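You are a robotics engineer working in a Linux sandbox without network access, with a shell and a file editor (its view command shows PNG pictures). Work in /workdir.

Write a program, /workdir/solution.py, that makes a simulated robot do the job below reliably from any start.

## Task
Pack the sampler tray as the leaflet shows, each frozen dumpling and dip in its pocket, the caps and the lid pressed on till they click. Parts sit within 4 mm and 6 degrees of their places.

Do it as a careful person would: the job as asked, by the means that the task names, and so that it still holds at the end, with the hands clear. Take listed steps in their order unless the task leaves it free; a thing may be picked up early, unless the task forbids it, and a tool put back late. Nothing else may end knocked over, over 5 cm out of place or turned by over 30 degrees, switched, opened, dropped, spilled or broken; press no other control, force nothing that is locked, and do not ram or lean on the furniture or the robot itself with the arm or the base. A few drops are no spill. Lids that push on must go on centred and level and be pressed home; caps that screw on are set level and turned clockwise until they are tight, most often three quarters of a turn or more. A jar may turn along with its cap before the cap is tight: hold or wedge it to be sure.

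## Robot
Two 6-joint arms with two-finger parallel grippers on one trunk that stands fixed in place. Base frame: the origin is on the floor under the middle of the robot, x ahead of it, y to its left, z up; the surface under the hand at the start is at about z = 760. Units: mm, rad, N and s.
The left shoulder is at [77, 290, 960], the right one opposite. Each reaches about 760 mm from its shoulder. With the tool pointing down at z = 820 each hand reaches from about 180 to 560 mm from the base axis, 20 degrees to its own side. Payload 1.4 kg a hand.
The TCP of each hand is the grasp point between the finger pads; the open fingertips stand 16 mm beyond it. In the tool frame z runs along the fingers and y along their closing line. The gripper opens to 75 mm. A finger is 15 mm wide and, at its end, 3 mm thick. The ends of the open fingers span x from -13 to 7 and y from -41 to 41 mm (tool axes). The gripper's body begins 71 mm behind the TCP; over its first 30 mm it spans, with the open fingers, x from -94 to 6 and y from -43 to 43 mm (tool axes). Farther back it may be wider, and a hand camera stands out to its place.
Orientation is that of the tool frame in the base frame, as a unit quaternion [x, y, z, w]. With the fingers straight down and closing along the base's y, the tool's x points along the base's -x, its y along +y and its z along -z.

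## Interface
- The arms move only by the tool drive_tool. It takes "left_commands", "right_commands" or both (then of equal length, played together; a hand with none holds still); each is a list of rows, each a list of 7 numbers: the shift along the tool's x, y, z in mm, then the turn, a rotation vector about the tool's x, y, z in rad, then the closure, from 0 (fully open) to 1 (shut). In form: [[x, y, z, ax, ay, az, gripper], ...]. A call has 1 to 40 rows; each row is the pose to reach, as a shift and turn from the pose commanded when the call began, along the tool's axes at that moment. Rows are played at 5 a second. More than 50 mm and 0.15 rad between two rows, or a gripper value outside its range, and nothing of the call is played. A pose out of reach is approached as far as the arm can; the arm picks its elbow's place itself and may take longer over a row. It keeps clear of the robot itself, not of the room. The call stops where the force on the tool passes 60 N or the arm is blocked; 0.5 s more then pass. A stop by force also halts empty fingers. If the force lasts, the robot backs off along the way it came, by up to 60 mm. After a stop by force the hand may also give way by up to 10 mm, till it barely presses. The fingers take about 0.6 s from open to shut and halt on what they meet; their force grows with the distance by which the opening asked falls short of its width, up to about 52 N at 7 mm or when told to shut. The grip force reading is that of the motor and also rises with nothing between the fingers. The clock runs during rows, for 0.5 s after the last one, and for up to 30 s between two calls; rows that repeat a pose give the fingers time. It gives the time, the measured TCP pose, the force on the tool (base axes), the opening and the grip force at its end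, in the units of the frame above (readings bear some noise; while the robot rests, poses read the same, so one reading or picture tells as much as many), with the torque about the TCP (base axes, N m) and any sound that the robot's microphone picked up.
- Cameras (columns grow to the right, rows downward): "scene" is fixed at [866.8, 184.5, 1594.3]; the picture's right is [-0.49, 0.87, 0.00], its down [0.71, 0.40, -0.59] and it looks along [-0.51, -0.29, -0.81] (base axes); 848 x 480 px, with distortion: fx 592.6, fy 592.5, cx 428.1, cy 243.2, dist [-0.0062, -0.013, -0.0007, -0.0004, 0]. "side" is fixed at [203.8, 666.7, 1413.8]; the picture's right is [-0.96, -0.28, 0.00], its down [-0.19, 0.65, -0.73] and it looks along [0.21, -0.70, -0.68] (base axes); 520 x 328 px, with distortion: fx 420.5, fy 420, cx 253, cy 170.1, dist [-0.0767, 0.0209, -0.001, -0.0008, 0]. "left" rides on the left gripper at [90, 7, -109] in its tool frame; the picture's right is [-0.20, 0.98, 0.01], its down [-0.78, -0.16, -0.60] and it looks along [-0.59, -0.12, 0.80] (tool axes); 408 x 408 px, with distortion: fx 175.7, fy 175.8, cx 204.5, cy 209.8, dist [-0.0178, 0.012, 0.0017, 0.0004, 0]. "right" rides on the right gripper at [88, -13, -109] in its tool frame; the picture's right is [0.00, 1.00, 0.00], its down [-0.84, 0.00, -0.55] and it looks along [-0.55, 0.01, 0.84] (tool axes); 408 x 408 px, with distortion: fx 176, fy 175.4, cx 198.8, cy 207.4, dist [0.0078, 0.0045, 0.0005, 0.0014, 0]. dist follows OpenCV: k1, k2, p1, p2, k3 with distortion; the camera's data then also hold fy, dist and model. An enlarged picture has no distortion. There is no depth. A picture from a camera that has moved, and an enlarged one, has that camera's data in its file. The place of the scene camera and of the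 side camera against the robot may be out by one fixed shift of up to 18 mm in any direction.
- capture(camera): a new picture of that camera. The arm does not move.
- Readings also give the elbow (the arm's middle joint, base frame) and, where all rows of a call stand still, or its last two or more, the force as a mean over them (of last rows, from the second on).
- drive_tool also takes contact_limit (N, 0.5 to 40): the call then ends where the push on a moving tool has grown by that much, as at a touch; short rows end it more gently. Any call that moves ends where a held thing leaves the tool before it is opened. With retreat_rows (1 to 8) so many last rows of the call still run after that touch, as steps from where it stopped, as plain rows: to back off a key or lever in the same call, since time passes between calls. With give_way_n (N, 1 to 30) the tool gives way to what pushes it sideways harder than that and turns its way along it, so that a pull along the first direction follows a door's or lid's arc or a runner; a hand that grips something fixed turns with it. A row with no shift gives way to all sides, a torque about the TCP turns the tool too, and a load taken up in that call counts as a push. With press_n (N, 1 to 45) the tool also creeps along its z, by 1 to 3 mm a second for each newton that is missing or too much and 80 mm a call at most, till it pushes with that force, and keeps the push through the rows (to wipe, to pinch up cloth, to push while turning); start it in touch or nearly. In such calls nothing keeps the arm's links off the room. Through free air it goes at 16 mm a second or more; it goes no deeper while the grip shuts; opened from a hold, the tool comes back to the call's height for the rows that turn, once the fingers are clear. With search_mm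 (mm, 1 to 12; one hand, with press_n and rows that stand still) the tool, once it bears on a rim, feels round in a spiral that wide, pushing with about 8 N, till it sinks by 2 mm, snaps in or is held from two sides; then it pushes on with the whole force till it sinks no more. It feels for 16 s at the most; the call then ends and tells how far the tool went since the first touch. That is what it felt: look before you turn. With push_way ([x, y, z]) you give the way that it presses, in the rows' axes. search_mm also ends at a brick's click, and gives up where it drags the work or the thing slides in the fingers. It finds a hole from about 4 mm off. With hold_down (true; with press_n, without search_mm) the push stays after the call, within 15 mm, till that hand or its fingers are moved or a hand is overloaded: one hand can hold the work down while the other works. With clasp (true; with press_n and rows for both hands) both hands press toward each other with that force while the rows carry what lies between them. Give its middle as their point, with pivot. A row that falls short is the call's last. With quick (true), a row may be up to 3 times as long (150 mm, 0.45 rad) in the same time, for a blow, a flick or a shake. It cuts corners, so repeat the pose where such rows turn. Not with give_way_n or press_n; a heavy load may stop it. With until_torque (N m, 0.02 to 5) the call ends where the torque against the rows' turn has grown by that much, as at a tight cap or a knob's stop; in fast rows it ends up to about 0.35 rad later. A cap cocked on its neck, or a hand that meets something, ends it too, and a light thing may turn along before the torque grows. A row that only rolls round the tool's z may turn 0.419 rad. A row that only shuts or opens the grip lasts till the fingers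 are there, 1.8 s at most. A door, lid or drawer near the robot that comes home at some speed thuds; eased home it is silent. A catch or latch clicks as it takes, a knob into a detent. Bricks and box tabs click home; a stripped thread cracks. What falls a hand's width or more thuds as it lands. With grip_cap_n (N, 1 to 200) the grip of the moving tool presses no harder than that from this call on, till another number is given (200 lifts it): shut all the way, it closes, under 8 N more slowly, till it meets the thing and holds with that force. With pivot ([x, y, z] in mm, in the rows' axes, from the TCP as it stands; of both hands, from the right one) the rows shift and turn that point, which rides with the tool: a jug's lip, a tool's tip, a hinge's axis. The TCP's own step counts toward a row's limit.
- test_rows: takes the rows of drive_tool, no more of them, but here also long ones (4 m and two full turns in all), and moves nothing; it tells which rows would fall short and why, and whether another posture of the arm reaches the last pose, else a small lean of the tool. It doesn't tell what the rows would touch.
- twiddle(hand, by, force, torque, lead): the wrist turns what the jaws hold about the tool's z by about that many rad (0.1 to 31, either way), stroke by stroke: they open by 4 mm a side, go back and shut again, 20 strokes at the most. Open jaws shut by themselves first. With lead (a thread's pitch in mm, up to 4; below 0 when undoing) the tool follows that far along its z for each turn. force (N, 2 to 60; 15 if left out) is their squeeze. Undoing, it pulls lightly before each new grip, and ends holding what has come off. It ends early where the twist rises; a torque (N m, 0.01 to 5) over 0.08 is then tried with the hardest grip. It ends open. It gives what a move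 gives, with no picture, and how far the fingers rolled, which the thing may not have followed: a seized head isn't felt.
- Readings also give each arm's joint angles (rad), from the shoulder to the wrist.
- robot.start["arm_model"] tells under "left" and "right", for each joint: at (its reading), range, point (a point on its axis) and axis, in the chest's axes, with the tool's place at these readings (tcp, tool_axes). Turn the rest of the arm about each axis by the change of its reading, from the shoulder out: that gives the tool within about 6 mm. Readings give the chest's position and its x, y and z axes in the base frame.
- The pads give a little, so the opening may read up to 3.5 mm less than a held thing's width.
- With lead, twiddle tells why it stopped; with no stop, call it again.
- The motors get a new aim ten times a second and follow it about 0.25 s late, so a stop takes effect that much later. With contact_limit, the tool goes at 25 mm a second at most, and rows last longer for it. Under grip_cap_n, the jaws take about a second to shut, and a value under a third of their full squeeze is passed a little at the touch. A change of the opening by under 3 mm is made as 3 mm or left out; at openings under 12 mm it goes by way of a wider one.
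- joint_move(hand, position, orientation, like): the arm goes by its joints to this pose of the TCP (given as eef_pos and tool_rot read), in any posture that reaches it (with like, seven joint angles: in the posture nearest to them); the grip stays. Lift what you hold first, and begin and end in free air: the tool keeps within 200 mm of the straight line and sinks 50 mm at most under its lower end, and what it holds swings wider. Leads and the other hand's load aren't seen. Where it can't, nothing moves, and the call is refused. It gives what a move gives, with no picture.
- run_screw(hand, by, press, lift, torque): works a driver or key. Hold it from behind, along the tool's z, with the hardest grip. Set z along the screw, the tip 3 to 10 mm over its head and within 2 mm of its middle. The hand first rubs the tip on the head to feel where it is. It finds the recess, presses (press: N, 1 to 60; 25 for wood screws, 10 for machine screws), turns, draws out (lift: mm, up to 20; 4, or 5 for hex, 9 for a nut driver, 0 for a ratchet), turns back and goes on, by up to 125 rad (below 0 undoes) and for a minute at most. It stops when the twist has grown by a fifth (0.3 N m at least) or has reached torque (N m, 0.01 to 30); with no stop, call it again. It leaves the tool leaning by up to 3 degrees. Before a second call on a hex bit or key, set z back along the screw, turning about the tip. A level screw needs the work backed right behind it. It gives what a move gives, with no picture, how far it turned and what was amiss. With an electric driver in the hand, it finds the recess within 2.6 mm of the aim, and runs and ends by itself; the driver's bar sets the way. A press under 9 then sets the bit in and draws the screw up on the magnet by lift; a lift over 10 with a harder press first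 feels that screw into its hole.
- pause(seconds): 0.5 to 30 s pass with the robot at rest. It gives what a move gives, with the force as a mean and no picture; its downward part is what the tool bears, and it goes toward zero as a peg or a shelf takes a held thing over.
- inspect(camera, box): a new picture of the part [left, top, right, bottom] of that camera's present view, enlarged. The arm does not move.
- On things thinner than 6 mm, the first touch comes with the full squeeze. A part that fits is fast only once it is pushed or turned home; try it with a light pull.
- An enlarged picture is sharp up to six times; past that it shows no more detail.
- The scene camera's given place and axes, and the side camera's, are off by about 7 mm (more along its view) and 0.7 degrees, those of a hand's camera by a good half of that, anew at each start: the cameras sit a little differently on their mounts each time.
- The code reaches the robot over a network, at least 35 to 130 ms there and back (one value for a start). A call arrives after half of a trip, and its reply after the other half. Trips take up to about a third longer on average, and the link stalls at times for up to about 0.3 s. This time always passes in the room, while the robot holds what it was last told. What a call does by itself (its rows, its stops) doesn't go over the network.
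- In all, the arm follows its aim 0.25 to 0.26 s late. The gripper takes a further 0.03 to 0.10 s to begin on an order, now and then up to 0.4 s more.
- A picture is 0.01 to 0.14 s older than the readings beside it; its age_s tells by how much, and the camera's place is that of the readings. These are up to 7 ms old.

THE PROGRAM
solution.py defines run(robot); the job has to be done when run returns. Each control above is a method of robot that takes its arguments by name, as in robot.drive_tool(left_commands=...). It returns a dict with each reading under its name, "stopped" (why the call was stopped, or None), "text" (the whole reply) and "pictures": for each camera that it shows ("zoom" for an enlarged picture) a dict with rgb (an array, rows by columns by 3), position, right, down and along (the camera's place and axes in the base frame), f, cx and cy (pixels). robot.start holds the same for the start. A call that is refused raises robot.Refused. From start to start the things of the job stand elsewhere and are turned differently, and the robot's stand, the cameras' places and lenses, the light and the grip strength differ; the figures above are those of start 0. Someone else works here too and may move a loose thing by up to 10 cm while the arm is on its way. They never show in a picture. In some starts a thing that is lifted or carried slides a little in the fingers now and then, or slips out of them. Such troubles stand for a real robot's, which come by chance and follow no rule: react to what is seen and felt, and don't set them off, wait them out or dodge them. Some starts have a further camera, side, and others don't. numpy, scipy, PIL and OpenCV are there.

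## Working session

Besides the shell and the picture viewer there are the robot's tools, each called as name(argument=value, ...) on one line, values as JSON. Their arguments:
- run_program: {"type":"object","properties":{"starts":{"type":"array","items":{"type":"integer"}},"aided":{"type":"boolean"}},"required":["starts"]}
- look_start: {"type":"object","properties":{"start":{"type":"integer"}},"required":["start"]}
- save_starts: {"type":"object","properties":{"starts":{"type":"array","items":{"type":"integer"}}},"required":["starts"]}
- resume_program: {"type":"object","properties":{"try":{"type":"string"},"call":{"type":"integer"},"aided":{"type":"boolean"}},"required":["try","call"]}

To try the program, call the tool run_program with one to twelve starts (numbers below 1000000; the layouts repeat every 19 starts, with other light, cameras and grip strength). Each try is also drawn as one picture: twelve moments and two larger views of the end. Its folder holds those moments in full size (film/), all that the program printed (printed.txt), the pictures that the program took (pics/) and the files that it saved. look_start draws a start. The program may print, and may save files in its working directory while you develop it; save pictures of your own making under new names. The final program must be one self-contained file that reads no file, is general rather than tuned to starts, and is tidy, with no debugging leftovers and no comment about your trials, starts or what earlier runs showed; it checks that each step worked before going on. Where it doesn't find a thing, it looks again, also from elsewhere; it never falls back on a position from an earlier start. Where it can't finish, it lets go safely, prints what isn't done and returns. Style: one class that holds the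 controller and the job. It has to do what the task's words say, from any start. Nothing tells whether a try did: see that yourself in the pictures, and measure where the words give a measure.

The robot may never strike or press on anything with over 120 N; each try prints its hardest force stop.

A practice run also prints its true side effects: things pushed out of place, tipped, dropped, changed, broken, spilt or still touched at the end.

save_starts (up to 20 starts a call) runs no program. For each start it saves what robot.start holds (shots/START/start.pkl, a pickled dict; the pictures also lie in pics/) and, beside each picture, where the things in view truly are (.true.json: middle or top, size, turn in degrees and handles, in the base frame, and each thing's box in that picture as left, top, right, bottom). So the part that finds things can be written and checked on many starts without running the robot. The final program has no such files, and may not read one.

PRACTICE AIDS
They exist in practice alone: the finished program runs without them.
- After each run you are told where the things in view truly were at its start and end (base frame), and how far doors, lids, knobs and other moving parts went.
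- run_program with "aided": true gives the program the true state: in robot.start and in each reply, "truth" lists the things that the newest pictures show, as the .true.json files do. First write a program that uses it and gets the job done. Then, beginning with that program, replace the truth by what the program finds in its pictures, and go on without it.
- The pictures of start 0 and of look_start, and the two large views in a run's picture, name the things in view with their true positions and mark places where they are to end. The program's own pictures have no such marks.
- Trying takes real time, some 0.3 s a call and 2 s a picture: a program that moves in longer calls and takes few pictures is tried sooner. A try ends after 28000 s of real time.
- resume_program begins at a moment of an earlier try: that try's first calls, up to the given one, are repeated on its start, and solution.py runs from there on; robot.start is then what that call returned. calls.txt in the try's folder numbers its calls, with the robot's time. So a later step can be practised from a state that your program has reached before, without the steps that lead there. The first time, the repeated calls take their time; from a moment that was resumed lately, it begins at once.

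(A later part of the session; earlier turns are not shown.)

```bash
cd /workdir && cat src/f_job.py
```

```text
    # Handling

    def close_up(self, hand, part, pose, margin):
        return self.look(hand, carry(pose, part.kind.cloud * self.scale), margin)

    def forget(self, thing):
        """Give up what is known of a part's place, so that it is looked for anew."""
        self.things = [other for other in self.things if other is not thing]
        self.last_seen = thing.pose[:3, 3]

    def confirm(self, hand, thing, between_fingers):
        """Look whether a part still lies about where it did, and note its place."""
        view = self.close_up(hand, thing, thing.pose, 45)
        fit = self.refind(view, thing, thing.pose, STRADDLED if between_fingers else LOOSE)
        if fit.support < (0.35 if between_fingers else LIKELY):
            self.forget(thing)
            return False
        self.refine(view, thing, fit.pose, 0.3)
        return True

    def approach(self, move):
        """Bring the open fingers down round a part, with an eye on it; False if they don't get there."""
        hand, thing, grasp = move.hand, move.thing, move.grasp
        top, thing.doubt = thing.kind.size[2] - thing.kind.low + 4, np.diag([9, 9, 5, 0, 0, 8])
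        self.travel(hand, self.raised(hand, thing.pose @ grasp.tool, top + 35))
        for stage in range(6):
            if not self.confirm(hand, thing, stage > 1):
                return False
            tips = carry(thing.pose @ grasp.tool, hand_points(grasp.width + 12)[0])
            spare = min(self.room(tips, self.tray_solid()).min(), tips[:, 2].min() - thing.pose[2, 3])
            tool = self.raised(hand, thing.pose @ grasp.tool, max(0, 1.3 - spare) if stage else top)
            if stage > 1 and np.linalg.norm((self.true_tool(hand) - tool)[:3, 3] * (1, 1, 1.8)) < 2 + 0.6 * stage:
                return True
            self.slide(hand, tool)
            if not self.settle(hand, tool, (1.3, 1, 2, 1.5) if stage else (2, 3, 3, 3)):
                return False
            if stage:
                self.relax(hand)
        return False

    def pick_up(self, move):
        """Grip a part and lift it; False if it isn't in the fingers then."""
        hand, thing, grasp = move.hand, move.thing, move.grasp
        arm, kind = self.arms[hand], thing.kind
        thing.pose = thing.pose @ move.take
        for gap in np.minimum(grasp.width + np.array([20, 16, 13, 10, 8]), 75):
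            if self.room(carry(thing.pose @ grasp.tool, hand_points(gap)[0]), self.solids(thing)).min() > 2:
                break
        arm.closure = 1 - gap / 75
        if not self.approach(move):
            return False
        self.set_fingers(hand, 0, grip_cap_n=kind.squeeze)
        hold = np.linalg.solve(self.true_tool(hand), thing.pose)
        self.note("gripped", arm.gap, grasp.width, step_between(np.linalg.inv(grasp.tool), hold))
        if abs(arm.gap + 0.8 - grasp.width) > 1.4 + grasp.width / 30:
            self.set_fingers(hand, gap)
            self.forget(thing)
            return False
        arm.load, arm.hold, arm.width, arm.source = thing, hold, grasp.width, thing.pose
        self.rise(hand)
        if self.feel_load(hand):
            self.measure_load(hand, self.close_up(hand, thing, thing.pose, 45))
        return bool(arm.load)

    def feel_load(self, hand):
        """Whether the part is still in the fingers; if not, it counts as lost here."""
        arm = self.arms[hand]
        if arm.gap < arm.width - 6 or "left the tool" in str(self.reply.get("stopped")):
            self.note("lost", arm.gap)
            self.forget(arm.load)
            arm.load = None
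        return bool(arm.load)

    def measure_load(self, hand, view):
        """Note how the part sits in the fingers."""
        arm = self.arms[hand]
        tool = view.eye @ np.linalg.inv(self.true_mount(hand, self.state))
        fit = self.measure(view, arm.load, tool @ arm.hold, HELD_LID if arm.load.kind is LID else HELD)
        if fit.support < SURE:
            slid = self.refind(view, arm.load, tool @ arm.hold, SLIPPED)
            fit = slid if slid.support > fit.support + 0.15 else fit
        if fit.support > 0.4:
            arm.hold = np.linalg.solve(tool, fit.pose)
            arm.load.pose = self.true_tool(hand) @ arm.hold

    def watch_tray(self, view):
        """Renew the tray's place from a close view; False if it isn't about where it was."""
        for doubt in (0.7, 7):
            self.loosen_tray(doubt)
            if self.sight_tray(view, strict=doubt < 1):
                return True
        return False

    def above(self, hand, seat, height):
        """The tool's pose that has the held part this high over a seat."""
        return self.raised(hand, seat @ np.linalg.inv(self.arms[hand].hold), height)

    def creep(self, hand, joint, frame, axis, target):
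        """Turn one joint alone, which keeps to its path, till the load is down to a target along an axis of a frame."""
        arm = self.arms[hand]
        lags = arm.lags.copy()
        rate = frame[:3, axis] @ self.true_tool(hand)[:3, :3] @ arm_jacobian(hand, arm.q)[:3, joint]
        for share in (0.75, 1, 1):
            rest = step_between(frame, arm.load.pose)[axis] - target
            if rest > 0.8:
                self.follow(hand, [arm.q - np.eye(6)[joint] * share * rest / rate], learn=0.55)
                self.note("creep", joint, step_between(frame, arm.load.pose)[:3], self.reply[hand + "_wrist_force"])
        arm.lags = lags

    def hook(self, hand, seat):
        """Tip the held cap, let its low side down beside the pot and draw it to the pot's wall, which centres the two."""
        arm = self.arms[hand]
        x, y, z = seat[:3, 3] - (60, 300 * SIDE[hand], 960)
        sides = shift(*seat[:3, 3]) @ turn(2, np.arctan2(y, x) + np.array([0, np.pi]))
        arc = -5.5 * z / np.hypot(x, y) * np.array([1, -1])
        tools = sides @ shift(arc, 4.5, 11.5) @ turn(0, -10 * DEG) @ np.linalg.inv(sides) @ seat @ np.linalg.inv(arm.hold)
        best = self.strain(hand, tools, arm.gap, arm.load, 0).argmin()
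        self.slide(hand, tools[best])
        if not self.settle(hand, tools[best], (0.8, 1.5, 2, 5)):
            return False
        for joint, axis, target in ((1, 2, 5.7), (0, 1, -2), (1, 2, 2.7)):
            self.creep(hand, joint, sides[best], axis, target)
        return step_between(seat, arm.load.pose)[2] < 5.5

    def lower(self, hand, seat, tolerance):
        """Let the held part sink from just above a seat; True if it goes all the way."""
        arm = self.arms[hand]
        kind = arm.load.kind
        if kind is CAP and self.over_tray(seat):
            return self.hook(hand, seat)
        if not self.settle(hand, self.above(hand, seat, kind.hover), tolerance):
            return False
        for depth in (0, 2, 5):
            self.slide(hand, shift(z=-depth) @ seat @ np.linalg.inv(arm.hold), 4, learn=0)
            miss = step_between(seat, arm.load.pose)
            self.note("lower", depth, miss / (1, 1, 1, DEG, DEG, DEG), self.reply[hand + "_wrist_force"], arm.gap)
            if miss[2] < 2:
                break
        else:
            self.relax(hand)
            miss = step_between(seat, arm.load.pose)
            self.note("eased", miss / (1, 1, 1, DEG, DEG, DEG))
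        return miss[2] < 0.65 * kind.sink and np.linalg.norm(miss[:2]) < 2.2

    def let_go(self, hand):
        """Open the fingers and lift the hand."""
        arm = self.arms[hand]
        thing, arm.load = arm.load, None
        thing.pose = shift(*thing.pose[:3, 3]) @ turn(2, heading(thing.pose))
        self.set_fingers(hand, min(arm.width + 12, 75))
        self.note("opened", step_between(thing.pose, self.true_tool(hand) @ arm.hold) / (1, 1, 1, DEG, DEG, DEG))
        self.rise(hand)

    def lay_aside(self, hand, spot):
        """Set the held part down on a free spot; False if it is lost on the way."""
        self.travel(hand, self.above(hand, spot, 50))
        if not self.feel_load(hand):
            return False
        self.slide(hand, self.above(hand, spot, 10))
        self.lower(hand, shift(z=-1.5) @ spot, (3, 3, 3, 3))
        self.let_go(hand)
        return True

    def bring(self, move):
        """Take the held part into its slot, with an eye on it and on the tray; False if it doesn't get there."""
        hand, thing = move.hand, move.thing
        height, doubtful = 50, True
        for _ in range(8):
            seat = self.seat(move.slot) @ move.put
            if not np.isfinite(self.readings_for(hand, self.above(hand, seat, 50))).all():
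                break
            (self.travel if height == 50 else self.slide)(hand, self.above(hand, seat, height))
            if not self.feel_load(hand):
                break
            view = self.close_up(hand, thing, thing.pose, 85)
            if not self.watch_tray(view) and doubtful:
                self.rise(hand)
                self.find_tray(hand, 50)
                height, doubtful = 50, np.linalg.norm((self.seat(move.slot) - seat)[:2, 3]) > 5
                continue
            self.measure_load(hand, view)
            seat = self.seat(move.slot) @ move.put
            if height < 50 and self.lower(hand, seat, (0.6, 1.5, 2, 0.25 if thing.kind is LID else 1.5)):
                return self.feel_load(hand)
            height = thing.kind.hover + 1 if np.linalg.norm((thing.pose - seat)[:2, 3]) < 8 else 50
        return False

    def check_slot(self, hand, slot, limit):
        """Measure the part in a slot, in doubt from three sides; True if it is within this share of the tolerance."""
        misses, self.last_seen = [], self.seat(slot)[:3, 3]
        for side in (0, 1, -1):
            if side:
                self.face(hand, self.body_of(slot.kind, self.seat(slot)), self.last_seen + (-50, 60 * side, 210))
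            view = self.close_up(hand, slot, self.seat(slot), 70)
            self.watch_tray(view)
            fit = self.refind(view, slot, self.seat(slot), SEATED)
            self.note("check", slot.colour, slot.kind.name, round(fit.support, 2), step_between(self.seat(slot), fit.pose) / (1, 1, 1, DEG, DEG, DEG))
            if fit.support > LIKELY:
                misses.append(step_between(self.seat(slot), fit.pose))
                miss = np.median(misses, axis=0)
                twist = np.linalg.norm(miss[5:] if slot.kind.turns == 2 else miss[3:])
                if max(np.linalg.norm(miss[:2]) / TOLERANCE[0], twist / TOLERANCE[1]) < limit - 0.12 * (side > -1):
                    slot.lies = shift(*slot.place * self.scale) @ nudge(miss)
                    return True
        slot.lies = None
        if misses:
            self.locate(hand, slot, self.seat(slot) @ nudge(np.median(misses, axis=0) * (1, 1, 1, 0, 0, 1)))
        return False

    def fill(self, slot):
        """Move a part toward a slot; False on a setback."""
        move = self.plan(slot)
        hand, clicks = move.hand, self.clicks
        self.spy_move(move)
        if not self.pick_up(move):
            return False
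        if not move.slot:
            self.arms[hand].hold = self.arms[hand].hold @ np.linalg.inv(move.put)
            if self.lay_aside(hand, move.spot) and move.thing.kind.roll:
                self.forget(move.thing)
            return True
        if not self.bring(move):
            return False
        self.let_go(hand)
        self.forget(move.thing)
        slot.lies, slot.clicked = np.linalg.solve(self.tray_pose(), move.thing.pose), self.clicks > clicks
        return slot.clicked or self.check_slot(hand, slot, 0.83)

    def press(self, slot):
        """Push a cap or the lid down at its middle with the shut fingertips; True if it clicks."""
        def aim(force):
            q = self.readings_for(hand, np.linalg.solve(self.arms[hand].trim, shift(z=-0.25 * force) @ tool))
            return link_poses(hand, q - joint_give(hand, q, force))[-1]

        top = carry(self.tray_pose() @ slot.lies, (0, 0, slot.kind.size[2] * self.scale))
        yaws, pitches = np.array(list(product(range(-90, 91, 10), range(8, 45, 2)))).T * DEG
        tools = hand_pose(top, yaws, pitches) @ shift(-4.5, 0, -16)
        levers = np.linalg.norm((carry(tools @ FINGERS_DOWN, [(0, 0, 60) - WRIST_TO_TCP])[:, 0] - top)[:, :2], axis=1)
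        costs = {hand: self.strain(hand, tools, 0, None, 8) + (levers / 15) ** 2 for hand in SIDE}
        hand = min(SIDE, key=lambda hand: costs[hand].min())
        tool, clicks, tray = tools[costs[hand].argmin()], self.clicks, self.tray_pose()
        self.travel(hand, self.raised(hand, tool, 25))
        self.watch_tray(self.close_up(hand, slot, self.seat(slot), 85))
        tool = self.tray_pose() @ np.linalg.solve(tray, tool)
        self.set_fingers(hand, 0, grip_cap_n=20)
        self.slide(hand, shift(z=5) @ tool)
        self.settle(hand, shift(z=5) @ tool, (1, 1.5, 2, 3))
        self.slide(hand, shift(z=-2) @ tool, learn=0)
        for force in range(6, 49, 6):
            moved = self.play(hand, [aim(force - 3), aim(force), aim(force)])
            slot.clicked = self.clicks > clicks
            self.note("press", force, self.true_tool(hand)[:3, 3] - tool[:3, 3], self.reply[hand + "_wrist_force"], slot.clicked)
            if slot.clicked or not moved:
                break
        if moved:
            self.play(hand, [aim(less) for less in np.linspace(force, 0, 6)[1:]])
        self.slide(hand, self.raised(hand, tool, 25), learn=0)
        self.set_fingers(hand, 75)
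        if not slot.clicked:
            self.check_slot(hand, slot, 0.83 * (1 - self.setbacks % 2))  # every second time, it is set on anew
        return slot.clicked

    def withdraw(self):
        """Put back what a hand still holds and lift the hand clear."""
        arm = self.arms[self.busy]
        self.rise(self.busy)
        if arm.load:
            self.lay_aside(self.busy, arm.source)

    # The job

    def sight_fingers(self, hand):
        """Measure where the fingertips are against the hand's camera, before a background that shows them."""
        shifts = ARM_STATE[hand].start + np.arange(18, 21)
        for y, pitch in product((130, 280), (0.85, 0.25, 0.55)):
            self.travel(hand, hand_pose((360, y * SIDE[hand], 1000), 0, pitch))
            tool = self.true_tool(hand)
            view = self.look(hand, carry(tool, np.vstack(FINGERS)), 14)
            fit = self.fit_fingers(view, tool)
            self.spy_fit("fingers", view, line_outline(FINGERS), fit, tool)
            if fit.support > 0.85:
                self.state[shifts] += step_between(fit.pose, tool)[:3]
                self.spread[shifts, shifts] = np.array([0.3, 0.2, 0.4]) ** 2
                return

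    def find_tray(self, hand, doubt):
        """Find the tray from above, near its last place or else anywhere."""
        if doubt:
            self.loosen_tray(doubt)
        for y, yaw in product((130, 0, 250), (0, -0.5, 0.5)):
            self.travel(hand, hand_pose((320, y * SIDE[hand], 1010), yaw * SIDE[hand], 0.25))
            if doubt < 100 and self.sight_tray(self.look(hand, self.tray_points(), 40)):
                return
            if self.search_tray(self.look(hand, corners((350, 680), (-450, 250), [self.table]))):
                return
        raise RuntimeError("the sampler tray was not found")

    def calibrate_arm(self, hand):
        """Look at the tray from all round till the arm's errors are known."""
        good = 0
        for _ in range(16):
            eye = self.state[:3] + self.random.uniform((-260, -70, 140), (-60, 280, 270)) * (1, SIDE[hand], 1)
            good += self.sight_tray(self.face(hand, self.tray_points(), eye + (0, 0, 60 * (good < 2)), 15, ease=-10))
            if good == 8:
                return
        raise RuntimeError(f"the {hand} arm could not be calibrated")

    def prepare(self):
        """Calibrate both arms, read the leaflet and find all parts."""
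        self.sight_fingers("left")
        self.sight_fingers("right")
        self.find_tray("right", 300)
        self.find_tray("left", 0)
        self.find_leaflet("left")
        self.calibrate_arm("left")
        self.read_leaflet("left")
        self.calibrate_arm("right")
        self.survey(self.state[:3] - (80, 0, 0), 3)
        self.last_seen = np.median([self.state[:3]] + [thing.pose[:3, 3] for thing in self.things], axis=0)
        self.search()
        self.worktop = Delaunay(np.vstack([self.body_of(thing.kind, thing.pose) for thing in self.things])[:, :2])
        self.steel = Delaunay(np.vstack([self.body_of(DUMPLING, thing.pose @ np.diag([0.6, 0.6, 0, 1]))
                                         for thing in self.things if thing.kind is DUMPLING])[:, :2])

    def check_filling(self):
        """Look the packed parts over from above; those that don't lie well count as loose again."""
        hand = "right" if self.state[1] < 0 else "left"
        self.loosen_tray(2)
        if not self.sight_tray(self.face(hand, self.tray_points(), self.state[:3] + (-60, 0, 240))):
            self.find_tray(hand, 50)
            return False
        packed = [slot for slot in self.slots if slot.lies is not None and slot.kind is not LID]
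        uppermost = {tuple(slot.place[:2]): slot for slot in packed}.values()
        return all([self.check_slot(hand, slot, 0.93) for slot in uppermost if not slot.clicked])

    def advance(self, slot):
        """Take one step toward having a slot filled and, if it has to click, pressed home; False on a setback."""
        if slot.lies is not None:
            return self.press(slot)
        self.search()
        if (slot.kind is LID or self.setbacks == 3) and not self.covered() and not self.check_filling():
            return False
        return self.fill(slot)

    def undone(self):
        return [slot for slot in self.slots if slot.lies is None or (slot.kind.name in ("cap", "lid") and not slot.clicked)]

    def work(self):
        """Go through the leaflet's steps in their order."""
        for _ in range(50):
            undone = self.undone()
            if not undone or self.setbacks > PATIENCE:
                return
            if not self.advance(undone[0]):
                self.setbacks += 1
                self.withdraw()
            elif len(self.undone()) < len(undone):
                self.setbacks = 0

    def pack(self):
        """Do the whole job, or as much of it as can be done."""
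        try:
            self.prepare()
            self.work()
        except (RuntimeError, self.robot.Refused) as trouble:
            print("Stopped:", trouble)
        self.withdraw()
        self.park(self.busy)
        for slot in self.undone():
            print(f"Not done: {slot.colour} {slot.kind.name}")
```

```bash
cd /workdir && cat src/b_shapes.py src/c_sight.py
```

```text
def tray_edges():
    """Points and tangents of the tray's edges, their walls' normals and the view they need."""
    edges = []

    def add(ring, middle, z, wall, darker, slant=0.12):
        points, normals = ring
        edges.append(np.c_[points + (*middle, z), darker * np.cross((0, 0, 1), normals),
                           wall * normals, np.full(len(points), slant)])

    for ring, middles in ((rounded_box(27.7, 14.85, 8.85, 7), LONG_POCKETS),
                          (rounded_box(17.55, 17.55, 17.55, 5), ROUND_POCKETS)):
        for middle in middles:
            add(ring, middle, 0, -1, -1)
            add(ring, middle, -POCKET_DEPTH, -1, 1)
    top, foot = rounded_box(121.1, 70.3, 0, 8), rounded_box(125.5, 74.8, 0, 8)
    add(top, (0, 0), 0, 1, 1)
    add(top, (0, 0), 0, -1, -1, 0.8)
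    add(top, (0, 0), -LEDGE_DEPTH, 1, -1)
    add(foot, (0, 0), -LEDGE_DEPTH, 1, 1)
    add(foot, (0, 0), -TRAY_HEIGHT, 1, -1)
    return np.split(np.vstack(edges), (3, 6, 9), axis=1)


def hand_blocks(gap):
    """Convex blocks that make up the gripper, in the tool frame; the fingertips come first."""
    def section(side, back, front, thick, z):
        return corners((back, front), side * (gap / 2 + np.array([0, thick])), [z])

    tip, middle, root = (-7, 5.5, 3, 16), (-28, 6, 7.6, -12), (-68, 6, 28, -71)
    blocks = [np.r_[section(side, *low), section(side, *high)]
              for low, high in ((tip, middle), (middle, root)) for side in (1, -1)]
    return blocks + [corners((-94, 8), (-65, 65), (-67, -101))]


def hand_points(gap):
    """Points all over the fingers, and over the rest of the hand with its camera and its wrist."""
    blocks = hand_blocks(gap) + [corners((68, 105), (-28, 28), (-88, -128)), corners((-140, -10), (-35, 35), (-135, -200))]
    filled = [np.unique(((block + block[:, None]) / 2).reshape(-1, 3), axis=0) for block in blocks]
    return np.vstack(filled[:2]), np.vstack(filled[2:])


def silhouette(cloud, eye, count=60):
    """Points and tangents along the outline of a convex cloud, as seen from a place."""
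    rays = cloud - eye
    ahead = unit(rays.mean(0))
    across = unit(np.cross(ahead, np.eye(3)[np.argmin(np.abs(ahead))]))
    flat = rays @ np.c_[across, np.cross(ahead, across)] / (rays @ ahead)[:, None]
    hull = cv2.convexHull(flat.astype(np.float32), clockwise=True, returnPoints=False).ravel()
    hull = np.r_[hull, hull[0]]
    run = np.r_[0, np.cumsum(np.linalg.norm(np.diff(flat[hull], axis=0), axis=1))]
    at = np.interp((np.arange(count) + 0.5) * run[-1] / count, run, np.arange(len(hull)))
    start, end = cloud[hull[at.astype(int)]], cloud[hull[at.astype(int) + 1]]
    return start + (at % 1)[:, None] * (end - start), end - start


def lathe(rings, squareness=2.0):
    """A cloud of level ovals, each given as height, half length and half width."""
    circle = np.c_[np.cos(np.arange(40) * 9 * DEG), np.sin(np.arange(40) * 9 * DEG)]
    oval = np.sign(circle) * np.abs(circle) ** (2 / squareness)
    return np.vstack([np.c_[oval * halves, np.full(40, z)] for z, *halves in rings])


def on_leaflet(spots):
    """Spots on the leaning sheet as points in the leaflet's level frame."""
    return carry(turn(1, LEAFLET_LEAN), np.c_[np.zeros(len(spots)), spots])


def line_outline(lines):
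    """An outline that runs along chains of corners and is the same from everywhere."""
    points, tangents = [], []
    for ends in lines:
        for start, end in zip(ends, ends[1:]):
            for point in np.linspace(start, end, 5 + int(1.2 * np.linalg.norm(end - start) ** 0.5))[1:-1]:
                points.append(point)
                tangents.append(start - end)
    return lambda eye: (np.array(points), np.array(tangents))


def leaflet_outline(figures):
    return line_outline(on_leaflet(figure + figure[:1]) for figure in figures)


def part_kind(size, roll=0.0, **traits):
    """A kind of part, with points round its foot and round its top."""
    ring = rounded_box(*size[:2], size[1] if size[1] < 30 else 1, max(size[1] / 2, 12))[0]
    return SimpleNamespace(**{**traits, "size": size, "roll": roll, "body": np.r_[ring, ring + (0, 0, size[2])]})


def toppled(kind, roll):
    """The kind that a dumpling becomes when it has rolled over about its long axis; it is then held by its ends."""
    cloud = carry(turn(0, roll) @ shift(z=-kind.waist), kind.cloud)
    waist = -cloud[:, 2].min()
    return part_kind(**{**vars(kind), "roll": roll, "cloud": cloud + (0, 0, waist), "size": (26.3, 16.0, 27.5), "turns": 1,
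                        "waist": waist, "low": 4.5, "widths": {90: 51.6, -90: 51.6}})


TRAY_EDGES = tray_edges()

# The corners of an open finger's outline in its hand's camera, in the tool frame.
FINGER = np.array([(6, 51.8, -28), (6, 45.05, -11.85), (5.7, 40.2, 16), (4.85, 37.8, 16), (-7.3, 37.8, 15.8), (-29.9, 37.8, -15)])
FINGERS = [FINGER, FINGER[::-1] * (1, -1, 1)]

# The robot's plate and the feet of its arms, with the margin that it keeps from them: pose, half sizes and height.
ROBOT_BODY = [(shift(), (165, 450, 855))] + [(shift(60, 300 * side), (64, 60, 1000)) for side in SIDE.values()]

# For each kind of part at scale 1, from the middle of its foot: the cloud whose outline shows, half its length and
# width and its height, the turns that leave it the same, the height at which it is gripped, the lowest height of a
# fingertip, its width there for each turn of the hand, the squeeze that it gets, its weight, how far it sinks into
# its seat and the height from which it is let down.
DUMPLING = part_kind(
    name="dumpling", cloud=lathe([(0, 16.3, 9.9), (4, 22.5, 12.8), (7, 24.95, 13.4), (10, 26.2, 13.65), (13, 26.3, 13.65),
                                  (16, 25.7, 13.45), (19, 24.5, 11), (23.5, 20.2, 6.7), (28, 14.8, 1.5), (30, 3.5, 0.8)], 1.84),
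    size=(26.3, 13.6, 30.3), turns=2, waist=12.5, low=8.8, widths={0: 27.0}, squeeze=18, weight=0.2, sink=6.5, hover=9.5)
POT = part_kind(
    name="pot", cloud=lathe([(0, 14), (1.4, 16.9), (20, 16.9), (26, 15.45), (27.2, 14.3)]),
    size=(16.7, 16.7, 27.3), turns=18, waist=17.0, low=11.0, widths={0: 33.2}, squeeze=18, weight=0.2, sink=6.5, hover=9.5)
CAP = part_kind(
    name="cap", cloud=lathe([(0, 18.6), (5.8, 18.7), (9.35, 18.65), (10.15, 18.1)]),
    size=(18.7, 18.7, 10.3), turns=18, waist=7.0, low=2.5, widths={0: 37.2}, squeeze=18, weight=0.0, sink=7.0, hover=13)
LID = part_kind(
    name="lid", cloud=np.vstack(corners((-26.5, 26.5), (-5.1, 5.1), (43.1, 60.9))[:, None] + 2.6 * unit(corners(*[(-1, 0, 1)] * 3))),
    size=(124.6, 74.0, 62.8), turns=2, waist=54.0, low=45.5, widths={0: 15.4, 90: 58.6}, squeeze=30, weight=1.1, sink=7.3, hover=12)
LEANING, ON_SIDE, ON_CREST = (toppled(DUMPLING, roll * DEG) for roll in (35, 90, 128))


class Packer:
    """The controller and the job."""

    def __init__(self, robot):
        self.robot = robot
        self.random, self.clicks, self.setbacks = np.random.default_rng(0), 0, 0
        self.lenses = {name: self.as_view(picture) for name, picture in robot.start["pictures"].items()}
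        self.arms = {hand: SimpleNamespace(q=None, way=np.zeros(6), closure=0.0, load=None, trim=shift(), adrift=False)
                     for hand in SIDE}
        self.take_readings(robot.start)
        for hand, arm in self.arms.items():
            arm.aim, arm.lags = link_poses(hand, arm.q)[-1], np.array([-DEAD_BAND, DEAD_BAND])
            arm.mount = np.linalg.solve(arm.aim, self.lenses[hand].eye)
        self.state = np.r_[500, -120, 772, 0, 1, np.zeros(58)]
        joints = np.array([0.6, 0.6, 0.6, 3.5, 2, 4] + [0.01, 0.08, 0.15, 0.6, 0.6, 0.01] + [0.12] * 6) * DEG
        errors = np.diag(np.r_[joints, [3.5] * 3, [0.4 * DEG] * 3, 2, 4, 2, 0.3 * DEG, 0.9 * DEG])
        errors[24:27, 3] = 14, 0, -2.7  # the TCP is read far better than the wrist's pitch
        self.spread = block_diag(np.diag([300, 300, 12, 3, 0.03]) ** 2, errors @ errors.T, errors @ errors.T)
        self.prior, self.sightings = (self.state, self.spread), []
        self.things, self.slots, self.leaflet, self.busy = [], [], shift(5000), "right"
        self.steel, self.worktop, self.last_seen = None, None, self.state[:3]

    def take_readings(self, reply):
        """Note where the arms are; the finely read TCP sharpens the coarsely read joints."""
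        self.reply = reply
        self.clicks += any(sound in str(reply.get("heard")) for sound in ("snap", "click"))
        weights = np.array([10, 10, 10, 1000, 1000, 1000])
        for hand, arm in self.arms.items():
            q = np.delete(reply[hand + "_joint angles"], 2)
            read = nudge(np.r_[reply[hand + "_eef_pos"], Rotation.from_quat(reply[hand + "_tool_rot"]).as_rotvec()])
            miss = step_between(link_poses(hand, q)[-1], read) * weights
            rates = arm_jacobian(hand, q) * weights[:, None]
            q = q + np.linalg.solve(rates.T @ rates + 2500 ** 2 * np.eye(6), rates.T @ miss)
            if arm.q is not None:
                arm.way = np.clip(arm.way + (q - arm.q) / 0.0025, -1, 1)
            arm.q, arm.gap = q, reply[hand + "_finger_gap"]
            if arm.load:
                arm.load.pose = self.true_tool(hand) @ arm.hold

    # Calibration

    def tool_at(self, hand, q, way, state, torques=None):
        """Where the tool really is at these joint readings, if the joints came this way."""
        errors = state[ARM_STATE[hand]]
        torques = weight_torques(hand, q) if torques is None else torques
        q = q + errors[:6] + errors[6:12] * torques + errors[12:18] * way
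        return footing(hand, errors[24:], q, 1) @ link_poses(hand, q)[-1]

    def true_tool(self, hand):
        """Where the tool is now, trimmed by the last sight of the tray from near here."""
        arm = self.arms[hand]
        return arm.trim @ self.tool_at(hand, arm.q, arm.way, self.state)

    def true_mount(self, hand, state):
        return nudge(state[ARM_STATE[hand]][18:24]) @ self.arms[hand].mount

    def tray_pose(self, state=None):
        state = self.state if state is None else state
        return shift(*state[:3]) @ turn(2, state[3])

    @property
    def scale(self):
        return self.state[4]

    @property
    def table(self):
        return self.state[2] - TRAY_HEIGHT * self.scale

    def tray_miss(self, view, seen, scale):
        """The step from the tray as seen in a view's axes to the tray as calibrated, and its Jacobian."""
        torques = weight_torques(view.hand, view.q)

        def miss(state):
            eye = self.tool_at(view.hand, view.q, view.way, state, torques) @ self.true_mount(view.hand, state)
            expected = np.linalg.solve(eye, self.tray_pose(state))
            expected[:3, 3] *= scale / state[4]
            return step_between(seen, expected)

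        used = np.eye(len(self.state))[np.r_[0:5, ARM_STATE[view.hand]]]
        return miss(self.state), slopes(lambda step: miss(self.state + step @ used), np.zeros(len(used))) @ used

    @staticmethod
    def wobble(rates):
        """The spread of a sighting that no calibration explains."""
        arm = np.r_[np.array([0.04, 0.04, 0.05, 0.1, 0.1, 0.1]) * DEG, np.zeros(12), [0.2] * 3, np.zeros(8)]
        return rates * np.r_[np.zeros(5), arm, arm] ** 2 @ rates.T

    def calibrate(self):
        """Fit the state to the sightings of the tray; those that came as a surprise count less."""
        mean, spread = self.prior
        for _ in range(5):
            stiffness = np.linalg.inv(spread)
            pull = stiffness @ (self.state - mean)
            for sighting in self.sightings:
                fit, (miss, rates) = sighting.fit, self.tray_miss(sighting, sighting.seen, sighting.scale)
                soften = rates.T @ np.linalg.inv(np.eye(6) + fit.stiffness @ self.wobble(rates) * max(1, fit.surprise / 3) ** 2)
                stiffness += soften @ fit.stiffness @ rates
                pull += soften @ (fit.stiffness @ miss + fit.pull)
            self.spread = np.linalg.inv(stiffness)
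            self.state = self.state - self.spread @ pull
            if pull @ self.spread @ pull < 1:
                break

    def loosen_tray(self, distance):
        """Keep what is calibrated, but allow that the tray has since moved by about this much."""
        self.spread = self.spread + np.diag(np.r_[1, 1, 0, 0.006, np.zeros(59)] * distance) ** 2
        self.prior, self.sightings = (self.state, self.spread), []

    # Pictures

    @staticmethod
    def as_view(picture):
        eye = shift(*picture["position"])
        eye[:3, :3] = Rotation.from_matrix(np.c_[picture["right"], picture["down"], picture["along"]]).as_matrix()
        return SimpleNamespace(rgb=blur(np.float32(picture["rgb"]), 0.7), eye=eye, f=picture["f"], hand=None,
                               centre=np.array([picture["cx"], picture["cy"]]), guides={})

    def lens(self, camera):
        """The whole field of a camera from where it is now."""
        lens = self.lenses[camera]
        if camera in SIDE:
            lens.eye = self.true_tool(camera) @ self.true_mount(camera, self.state)
        return lens

    def look(self, camera, points, margin=8):
        """An enlarged picture of the part of a camera's field that holds these points."""
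        lens = self.lens(camera)
        size = np.array(lens.rgb.shape[1::-1])
        limit = size * (1, 0.7 if camera in SIDE else 1)
        pixels = project(lens, points)
        low = np.clip(pixels.min(0) - margin, 0, limit - 70)
        high = np.clip(pixels.max(0) + margin, low + 70, limit)
        reply = self.robot.inspect(camera=camera, box=[int(edge) for edge in (*low, *high)])
        return self.develop(camera, reply["pictures"]["zoom"])

    def develop(self, camera, picture):
        view = self.as_view(picture)
        view.clear = np.ones(view.rgb.shape[:2], np.float32)
        view.tints = self.tints(view.rgb, self.neutral(view.rgb, self.neutral(self.lenses[camera].rgb)))
        if camera in SIDE:
            arm = self.arms[camera]
            view.hand, view.q, view.way, view.eye = camera, arm.q, arm.way, self.lens(camera).eye
            view = self.without(view, [carry(self.true_tool(camera), block) for block in hand_blocks(arm.gap)])
        return view

    @staticmethod
    def without(view, clouds):
        """The view with everything behind these convex clouds blanked."""
        clear = view.clear.copy()
        for cloud in clouds:
            hull = cv2.convexHull(np.int32(np.clip(project(view, cloud), -9000, 9000)))
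            cv2.fillConvexPoly(clear, hull, 0)
            cv2.polylines(clear, [hull], True, 0, int(2 + view.f / 70))
        return SimpleNamespace(**{**vars(view), "clear": clear})

    @staticmethod
    def tints(rgb, neutral):
        """Colours as points in a plane: the direction is the hue, the length the saturation."""
        balanced = rgb / np.float32(neutral)
        return balanced @ np.float32([[1, 0], [-0.5, 0.866], [-0.5, -0.866]]) / (balanced.mean(-1, keepdims=True) + 8)

    def neutral(self, rgb, guess=None):
        """The colour that grey has in a picture."""
        colours = rgb[::4, ::4].reshape(-1, 3)
        usable = (colours.min(1) > 30) & (colours.max(1) < 245)
        if guess is not None:
            usable &= np.linalg.norm(self.tints(colours, guess), axis=1) < 0.22
        colours = np.r_[colours[usable], [np.ones(3) if guess is None else guess]]
        return np.median(colours / colours.mean(1, keepdims=True), axis=0)

    @staticmethod
    def guide(view, colour):
        """A picture of how much each pixel is of a colour; it falls across a thing's outline."""
        if colour not in view.guides:
            bright = np.log(view.rgb.mean(2) + 8)
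            if colour == "grey":
                guide = bright
            else:
                hue, strength = COLOURS[colour]
                along, across = np.moveaxis(view.tints @ np.float32(turn(2, hue * DEG)[:2, :2]), -1, 0)
                if colour == "white":
                    guide = 4 * np.clip(along, -0.1, 0.12) + 0.7 * bright - 3 * np.clip(np.hypot(along, across) - 0.2, 0, 0.3)
                else:
                    guide = 1.5 * np.tanh(np.maximum(along - np.abs(across), 0) / strength)
            view.guides[colour] = guide
        return view.guides[colour]

    # Finding outlines

    def tray_outline(self, eye):
        """The tray's edges and the outlines of the packed parts, as far as they don't hide each other."""
        points, tangents, walls, slants = TRAY_EDGES
        rays = eye - points * self.scale
        facing = ((rays * walls).sum(1) > slants[:, 0] * rays[:, 2]) & (not self.covered())
        rings = [silhouette(np.maximum(carry(slot.lies, slot.kind.cloud * self.scale), (-np.inf, -np.inf, -1)), eye, 24)
                 for slot in self.slots if slot.lies is not None and slot.kind is not LID]
        points, tangents = np.hstack([(points[facing] * self.scale, tangents[facing])] + rings)
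        covers = np.r_[np.zeros(facing.sum()), np.full(24 * len(rings), -1)]
        for ring, along in rings:
            covers += ((points - eye) @ unit(np.cross(ring - eye, along)).T).max(1) < 1.5
        return points[covers < 1], tangents[covers < 1]

    def covered(self):
        """Whether the clear lid is over the tray; the packed parts show through it, the tray's edges hardly."""
        return any(part.kind is LID and np.linalg.norm(part.pose[:2, 3] - self.state[:2]) < 60 for part in self.everything())

    def tray_points(self):
        return carry(self.tray_pose(), corners(np.linspace(-125, 125, 7), np.linspace(-75, 75, 5), [0]) * self.scale)

    def tray_silhouette(self, eye):
        points, tangents = silhouette(corners((-125, 125), (-74, 74), (-3, -TRAY_HEIGHT)) * self.scale, eye)
        return points, -tangents

    @staticmethod
    def draw(view, outline, pose):
        """An outline's points, their pixels, and the directions in which the guide should fall there."""
        local = np.linalg.solve(view.eye, pose)
        eye = -local[:3, 3] @ local[:3, :3]
        points, tangents = outline(eye)
        normals = unit(np.cross(points - eye, tangents) @ local[:2, :3].T)
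        return points, project(view, carry(pose, points)), normals

    def hunt(self, view, colour, outline, poses, height, span, grain):
        """Slide the outlines of nearby poses over the table; returns (score, pose) of the best places."""
        drawn = []
        for pose in poses:
            _, pixels, normals = self.draw(view, outline, pose)
            spots = cast(view, np.r_[project(view, [pose[:3, 3]]), pixels], height)[:, :2]
            along = cast(view, pixels + normals[:, ::-1] * (1, -1), height)[:, :2] - spots[1:]
            drawn.append((np.int32(np.round((spots[1:] - spots[0]) / grain)), unit(along[:, ::-1] * (1, -1))))
        steps, radius = int(span / grain), min(max(np.abs(spots).max() for spots, _ in drawn), 100)
        ticks = np.arange(-steps - radius, steps + radius + 1) * grain
        middle = cast(view, project(view, [poses[0][:3, 3]]), height)[0]
        grid = project(view, middle + np.stack(np.broadcast_arrays(ticks[:, None], ticks, 0), -1))
        detail = 0.4 * grain * view.f / np.linalg.norm(middle - view.eye[:3, 3])
        fall = -np.stack(np.gradient(sample(blur(self.guide(view, colour), detail), grid)), -1)
        fall *= cv2.erode(np.float32(sample(view.clear, grid) > 0.99), np.ones((3, 3)))[..., None]
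        fall = fall / (np.linalg.norm(fall, axis=2, keepdims=True) + (0.015 if colour == "white" else 0.05))
        if colour == "white":
            fall, drawn = either_way(fall), [(spots, either_way(normals)) for spots, normals in drawn]
        fall = blur(fall, 0.7)
        windows = sliding_window_view(fall, (2 * steps + 1,) * 2, axis=(0, 1))
        scores = np.array([np.tensordot(np.float32(normals), windows[tuple(np.clip(spots + radius, 0, 2 * radius).T)], 2)
                           / len(spots) for spots, normals in drawn])
        best, found = scores.max(0), []
        for i, j in np.argwhere((best == cv2.dilate(best, np.ones((9, 9)))) & (best > 0.02)):
            pose = poses[scores[:, i, j].argmax()].copy()
            pose[:3, 3] = cast(view, grid[None, i + radius, j + radius], pose[2, 3])[0]
            found.append((best[i, j], pose))
        return found

    @staticmethod
    def pick_apart(found, distance, count):
        """The poses of the best finds that lie at least this far from each other."""
        kept = []
        for _, pose in sorted(found, key=lambda find: -find[0]):
            if all(np.linalg.norm(pose[:2, 3] - other[:2, 3]) >= distance for other in kept):
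                kept.append(pose)
        return kept[:count]

    def trace(self, view, colour, pixels, normals, reach):
        """The likeliest edge within reach along each normal, and how distinct it is (0 to 1)."""
        def fall(values, width):
            return (np.roll(values, width, 1) - np.roll(values, -width, 1))[:, 6:-6]

        offsets = np.arange(-int(2 * reach) - 7, int(2 * reach) + 8) / 2
        lines = pixels[:, None] + offsets[:, None] * normals[:, None]
        lines = lines[:, :, None] + np.array([[-1.5], [0], [1.5]]) * (normals[:, ::-1] * (1, -1))[:, None, None]
        rgb = sample(view.rgb, lines).mean(2)
        change = np.linalg.norm(fall(rgb, 1), axis=2)
        merit = np.clip(fall(sample(self.guide(view, colour), lines).mean(2), 2), 0, 0.45)
        if colour != "grey":
            near, far = fall(np.log(rgb + 8), 2), fall(np.log(rgb + 8), 6)
            sharp = np.clip(6 * (unit(near) * (near - far / 3)).sum(2), 0, 0.2)
            merit = sharp * (1 + 3 * merit)
        before, after = np.roll(change, 1, 1), np.roll(change, -1, 1)
        merit *= (change > before) & (change >= after) & (sample(view.clear, lines).min(2)[:, 6:-6] > 0.99)
        merit *= np.exp(-0.5 * (offsets[6:-6] / reach) ** 2) * (np.abs(offsets[6:-6]) <= reach)
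        best = np.arange(len(pixels)), merit.argmax(1)
        bend = np.maximum(2 * change[best] - before[best] - after[best], 1e-6)
        offset = offsets[6:-6][best[1]] + 0.25 * np.clip((after[best] - before[best]) / bend, -1, 1)
        return pixels + offset[:, None] * normals, np.clip(merit[best] / 0.14, 0, 1) ** 2

    def align(self, view, colour, outline, start, spread, slack):
        """Move a pose, within its spread, till its outline lies on edges no more than slack mm away."""
        step, spring = np.zeros(6), np.linalg.inv(spread)
        fit = SimpleNamespace(pose=start, support=0.0, near=0.0, shown=0.0, surprise=0.0)
        zoom = view.f / np.linalg.norm(start[:3, 3] - view.eye[:3, 3])
        for reach in np.geomspace(max(3, slack * zoom), max(2.5, 1.4 * zoom), 6):
            points, pixels, normals = self.draw(view, outline, fit.pose)
            shown = sample(view.clear, pixels[:, None] + [[-3], [3]] * normals[:, None]).min(1) > 0.99
            if shown.sum() < 12:
                return fit
            points, normals = points[shown], normals[shown]
            edges, weights = self.trace(view, colour, pixels[shown], normals, reach)
            for _ in range(5):
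                fit.pose = start @ nudge(step)
                local = np.linalg.solve(view.eye, fit.pose)
                seen = carry(local, points)
                flat = seen[:, :2] / seen[:, 2:]
                miss = ((view.f * flat + view.centre - edges) * normals).sum(1)
                lever = view.f / seen[:, 2:] * np.c_[normals, -(normals * flat).sum(1)] @ local[:3, :3]
                rates = np.c_[lever, np.cross(points, lever)]
                trusted = rates.T * weights ** 2 / (1 + (5 * miss / reach) ** 2)
                fit.stiffness, fit.pull = trusted @ rates, trusted @ miss
                step = step - np.linalg.solve(fit.stiffness + spring, fit.pull + spring @ step)
        fit.support = np.mean((np.abs(miss) < reach / 2.5) & (weights > 0.3))
        fit.near = np.mean(weights > 0.3)
        fit.shown, fit.surprise = shown.mean(), np.sqrt(step @ spring @ step)
        return fit

    def scatter(self, pose, spread, count):
        """A pose and random ones around it."""
        steps = self.random.standard_normal((count, 6)) @ np.linalg.cholesky(spread).T
        return [pose] + [pose @ nudge(step * (0, 0, 1, 1, 1, 1)) for step in steps]

    def fit_fingers(self, view, tool):
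        """The best fit for the open fingers round the tool's expected pose."""
        spread = np.diag([4, 4, 4] + [0.4 * DEG] * 3) ** 2
        view.clear[:] = 1
        return max((self.align(view, "grey", line_outline(FINGERS), tool @ shift(*step), spread, 6)
                    for step in corners((0, -7, 7), (0, -6, 6), [0])), key=lambda fit: fit.support)

    def tray_spread(self, view):
        """How far the tray may appear in a view from where the calibration expects it."""
        _, rates = self.tray_miss(view, np.linalg.solve(view.eye, self.tray_pose()), self.scale)
        return rates @ self.spread @ rates.T + self.wobble(rates)

    def search_tray(self, view):
        """Look for the tray anywhere in a view; on success the state holds its place."""
        spread = np.diag([15, 15, 15, 3 * DEG, 3 * DEG, 4 * DEG]) ** 2
        height, found, fits = self.state[2], [], []
        for x, y in product(range(340, 700, 120), range(-380, 240, 120)):
            poses = [pose for yaw in np.arange(0, 180, 6) * DEG
                     for pose in self.scatter(shift(x, y, height) @ turn(2, yaw), spread, 3)]
            if sample(view.clear, project(view, carry(poses[0], corners((-60, 60), (-60, 60), [0])))).any():
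                found += self.hunt(view, "grey", self.tray_silhouette, poses, height, 66, 6)
        for rough, flip in product(self.pick_apart(found, 25, 4), (0, np.pi)):
            poses = self.scatter(rough @ turn(2, flip), spread, 100)
            for pose in self.pick_apart(self.hunt(view, "grey", self.tray_outline, poses, height, 25, 2.5), 5, 1):
                fits.append(self.align(view, "grey", self.tray_outline, pose, spread * 4, 6))
        best = max(fits, key=lambda fit: fit.support * (fit.shown > 0.6), default=None)
        if best is None or best.support < 0.7 or best.shown < 0.6:
            return False
        self.state = np.r_[best.pose[:2, 3], height, heading(best.pose), self.state[4:]]
        self.loosen_tray(100)
        self.add_sighting(view, best)
        return True

    def sight_tray(self, view, strict=False):
        """Fit the tray near its expected place and, if it shows well, calibrate on it."""
        def fit_from(pose):
            fit = self.align(view, "grey", self.tray_outline, pose, spread * 4, 5)
            step = step_between(expected, fit.pose)
            fit.support, fit.surprise = (fit.support + fit.near) / 2, np.sqrt(step @ np.linalg.solve(spread, step))
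            if self.covered():
                fit.support = 0.18 + self.crispness(view, self.tray_outline, fit.pose)
            return fit

        expected, spread = self.tray_pose(), self.tray_spread(view)
        view = self.without(view, [carry(thing.pose, thing.kind.cloud * self.scale) for thing in self.things])
        fits = [fit_from(expected)]
        if fits[0].support < 0.9:
            span = np.clip(3 * np.sqrt(spread[0, 0] + spread[1, 1]), 15, 110)
            found = self.hunt(view, "grey", self.tray_outline, self.scatter(expected, spread * 1.5, 150), self.state[2], span, 2.5)
            fits += [fit_from(pose) for pose in self.pick_apart(found, 5, 3)]
        fit = max(fits, key=lambda fit: fit.support - 0.005 * fit.surprise)
        self.spy_fit("tray", view, self.tray_outline, fit, expected)
        if fit.support < 0.62 or fit.shown < 0.12 or fit.surprise > (6 if strict or fit.support < 0.85 else 30):
            return False
        self.add_sighting(view, fit)
        return True

    def add_sighting(self, view, fit):
        seen = np.linalg.solve(view.eye, fit.pose)
        self.sightings.append(SimpleNamespace(hand=view.hand, q=view.q, way=view.way, seen=seen, scale=self.scale, fit=fit))
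        self.calibrate()
        seen = seen.copy()
        seen[:3, 3] *= self.scale / self.sightings[-1].scale
        view.eye[:] = self.tray_pose() @ np.linalg.inv(seen)
        arm = self.arms[view.hand]
        arm.trim = view.eye @ np.linalg.inv(self.lens(view.hand).eye) @ arm.trim
```

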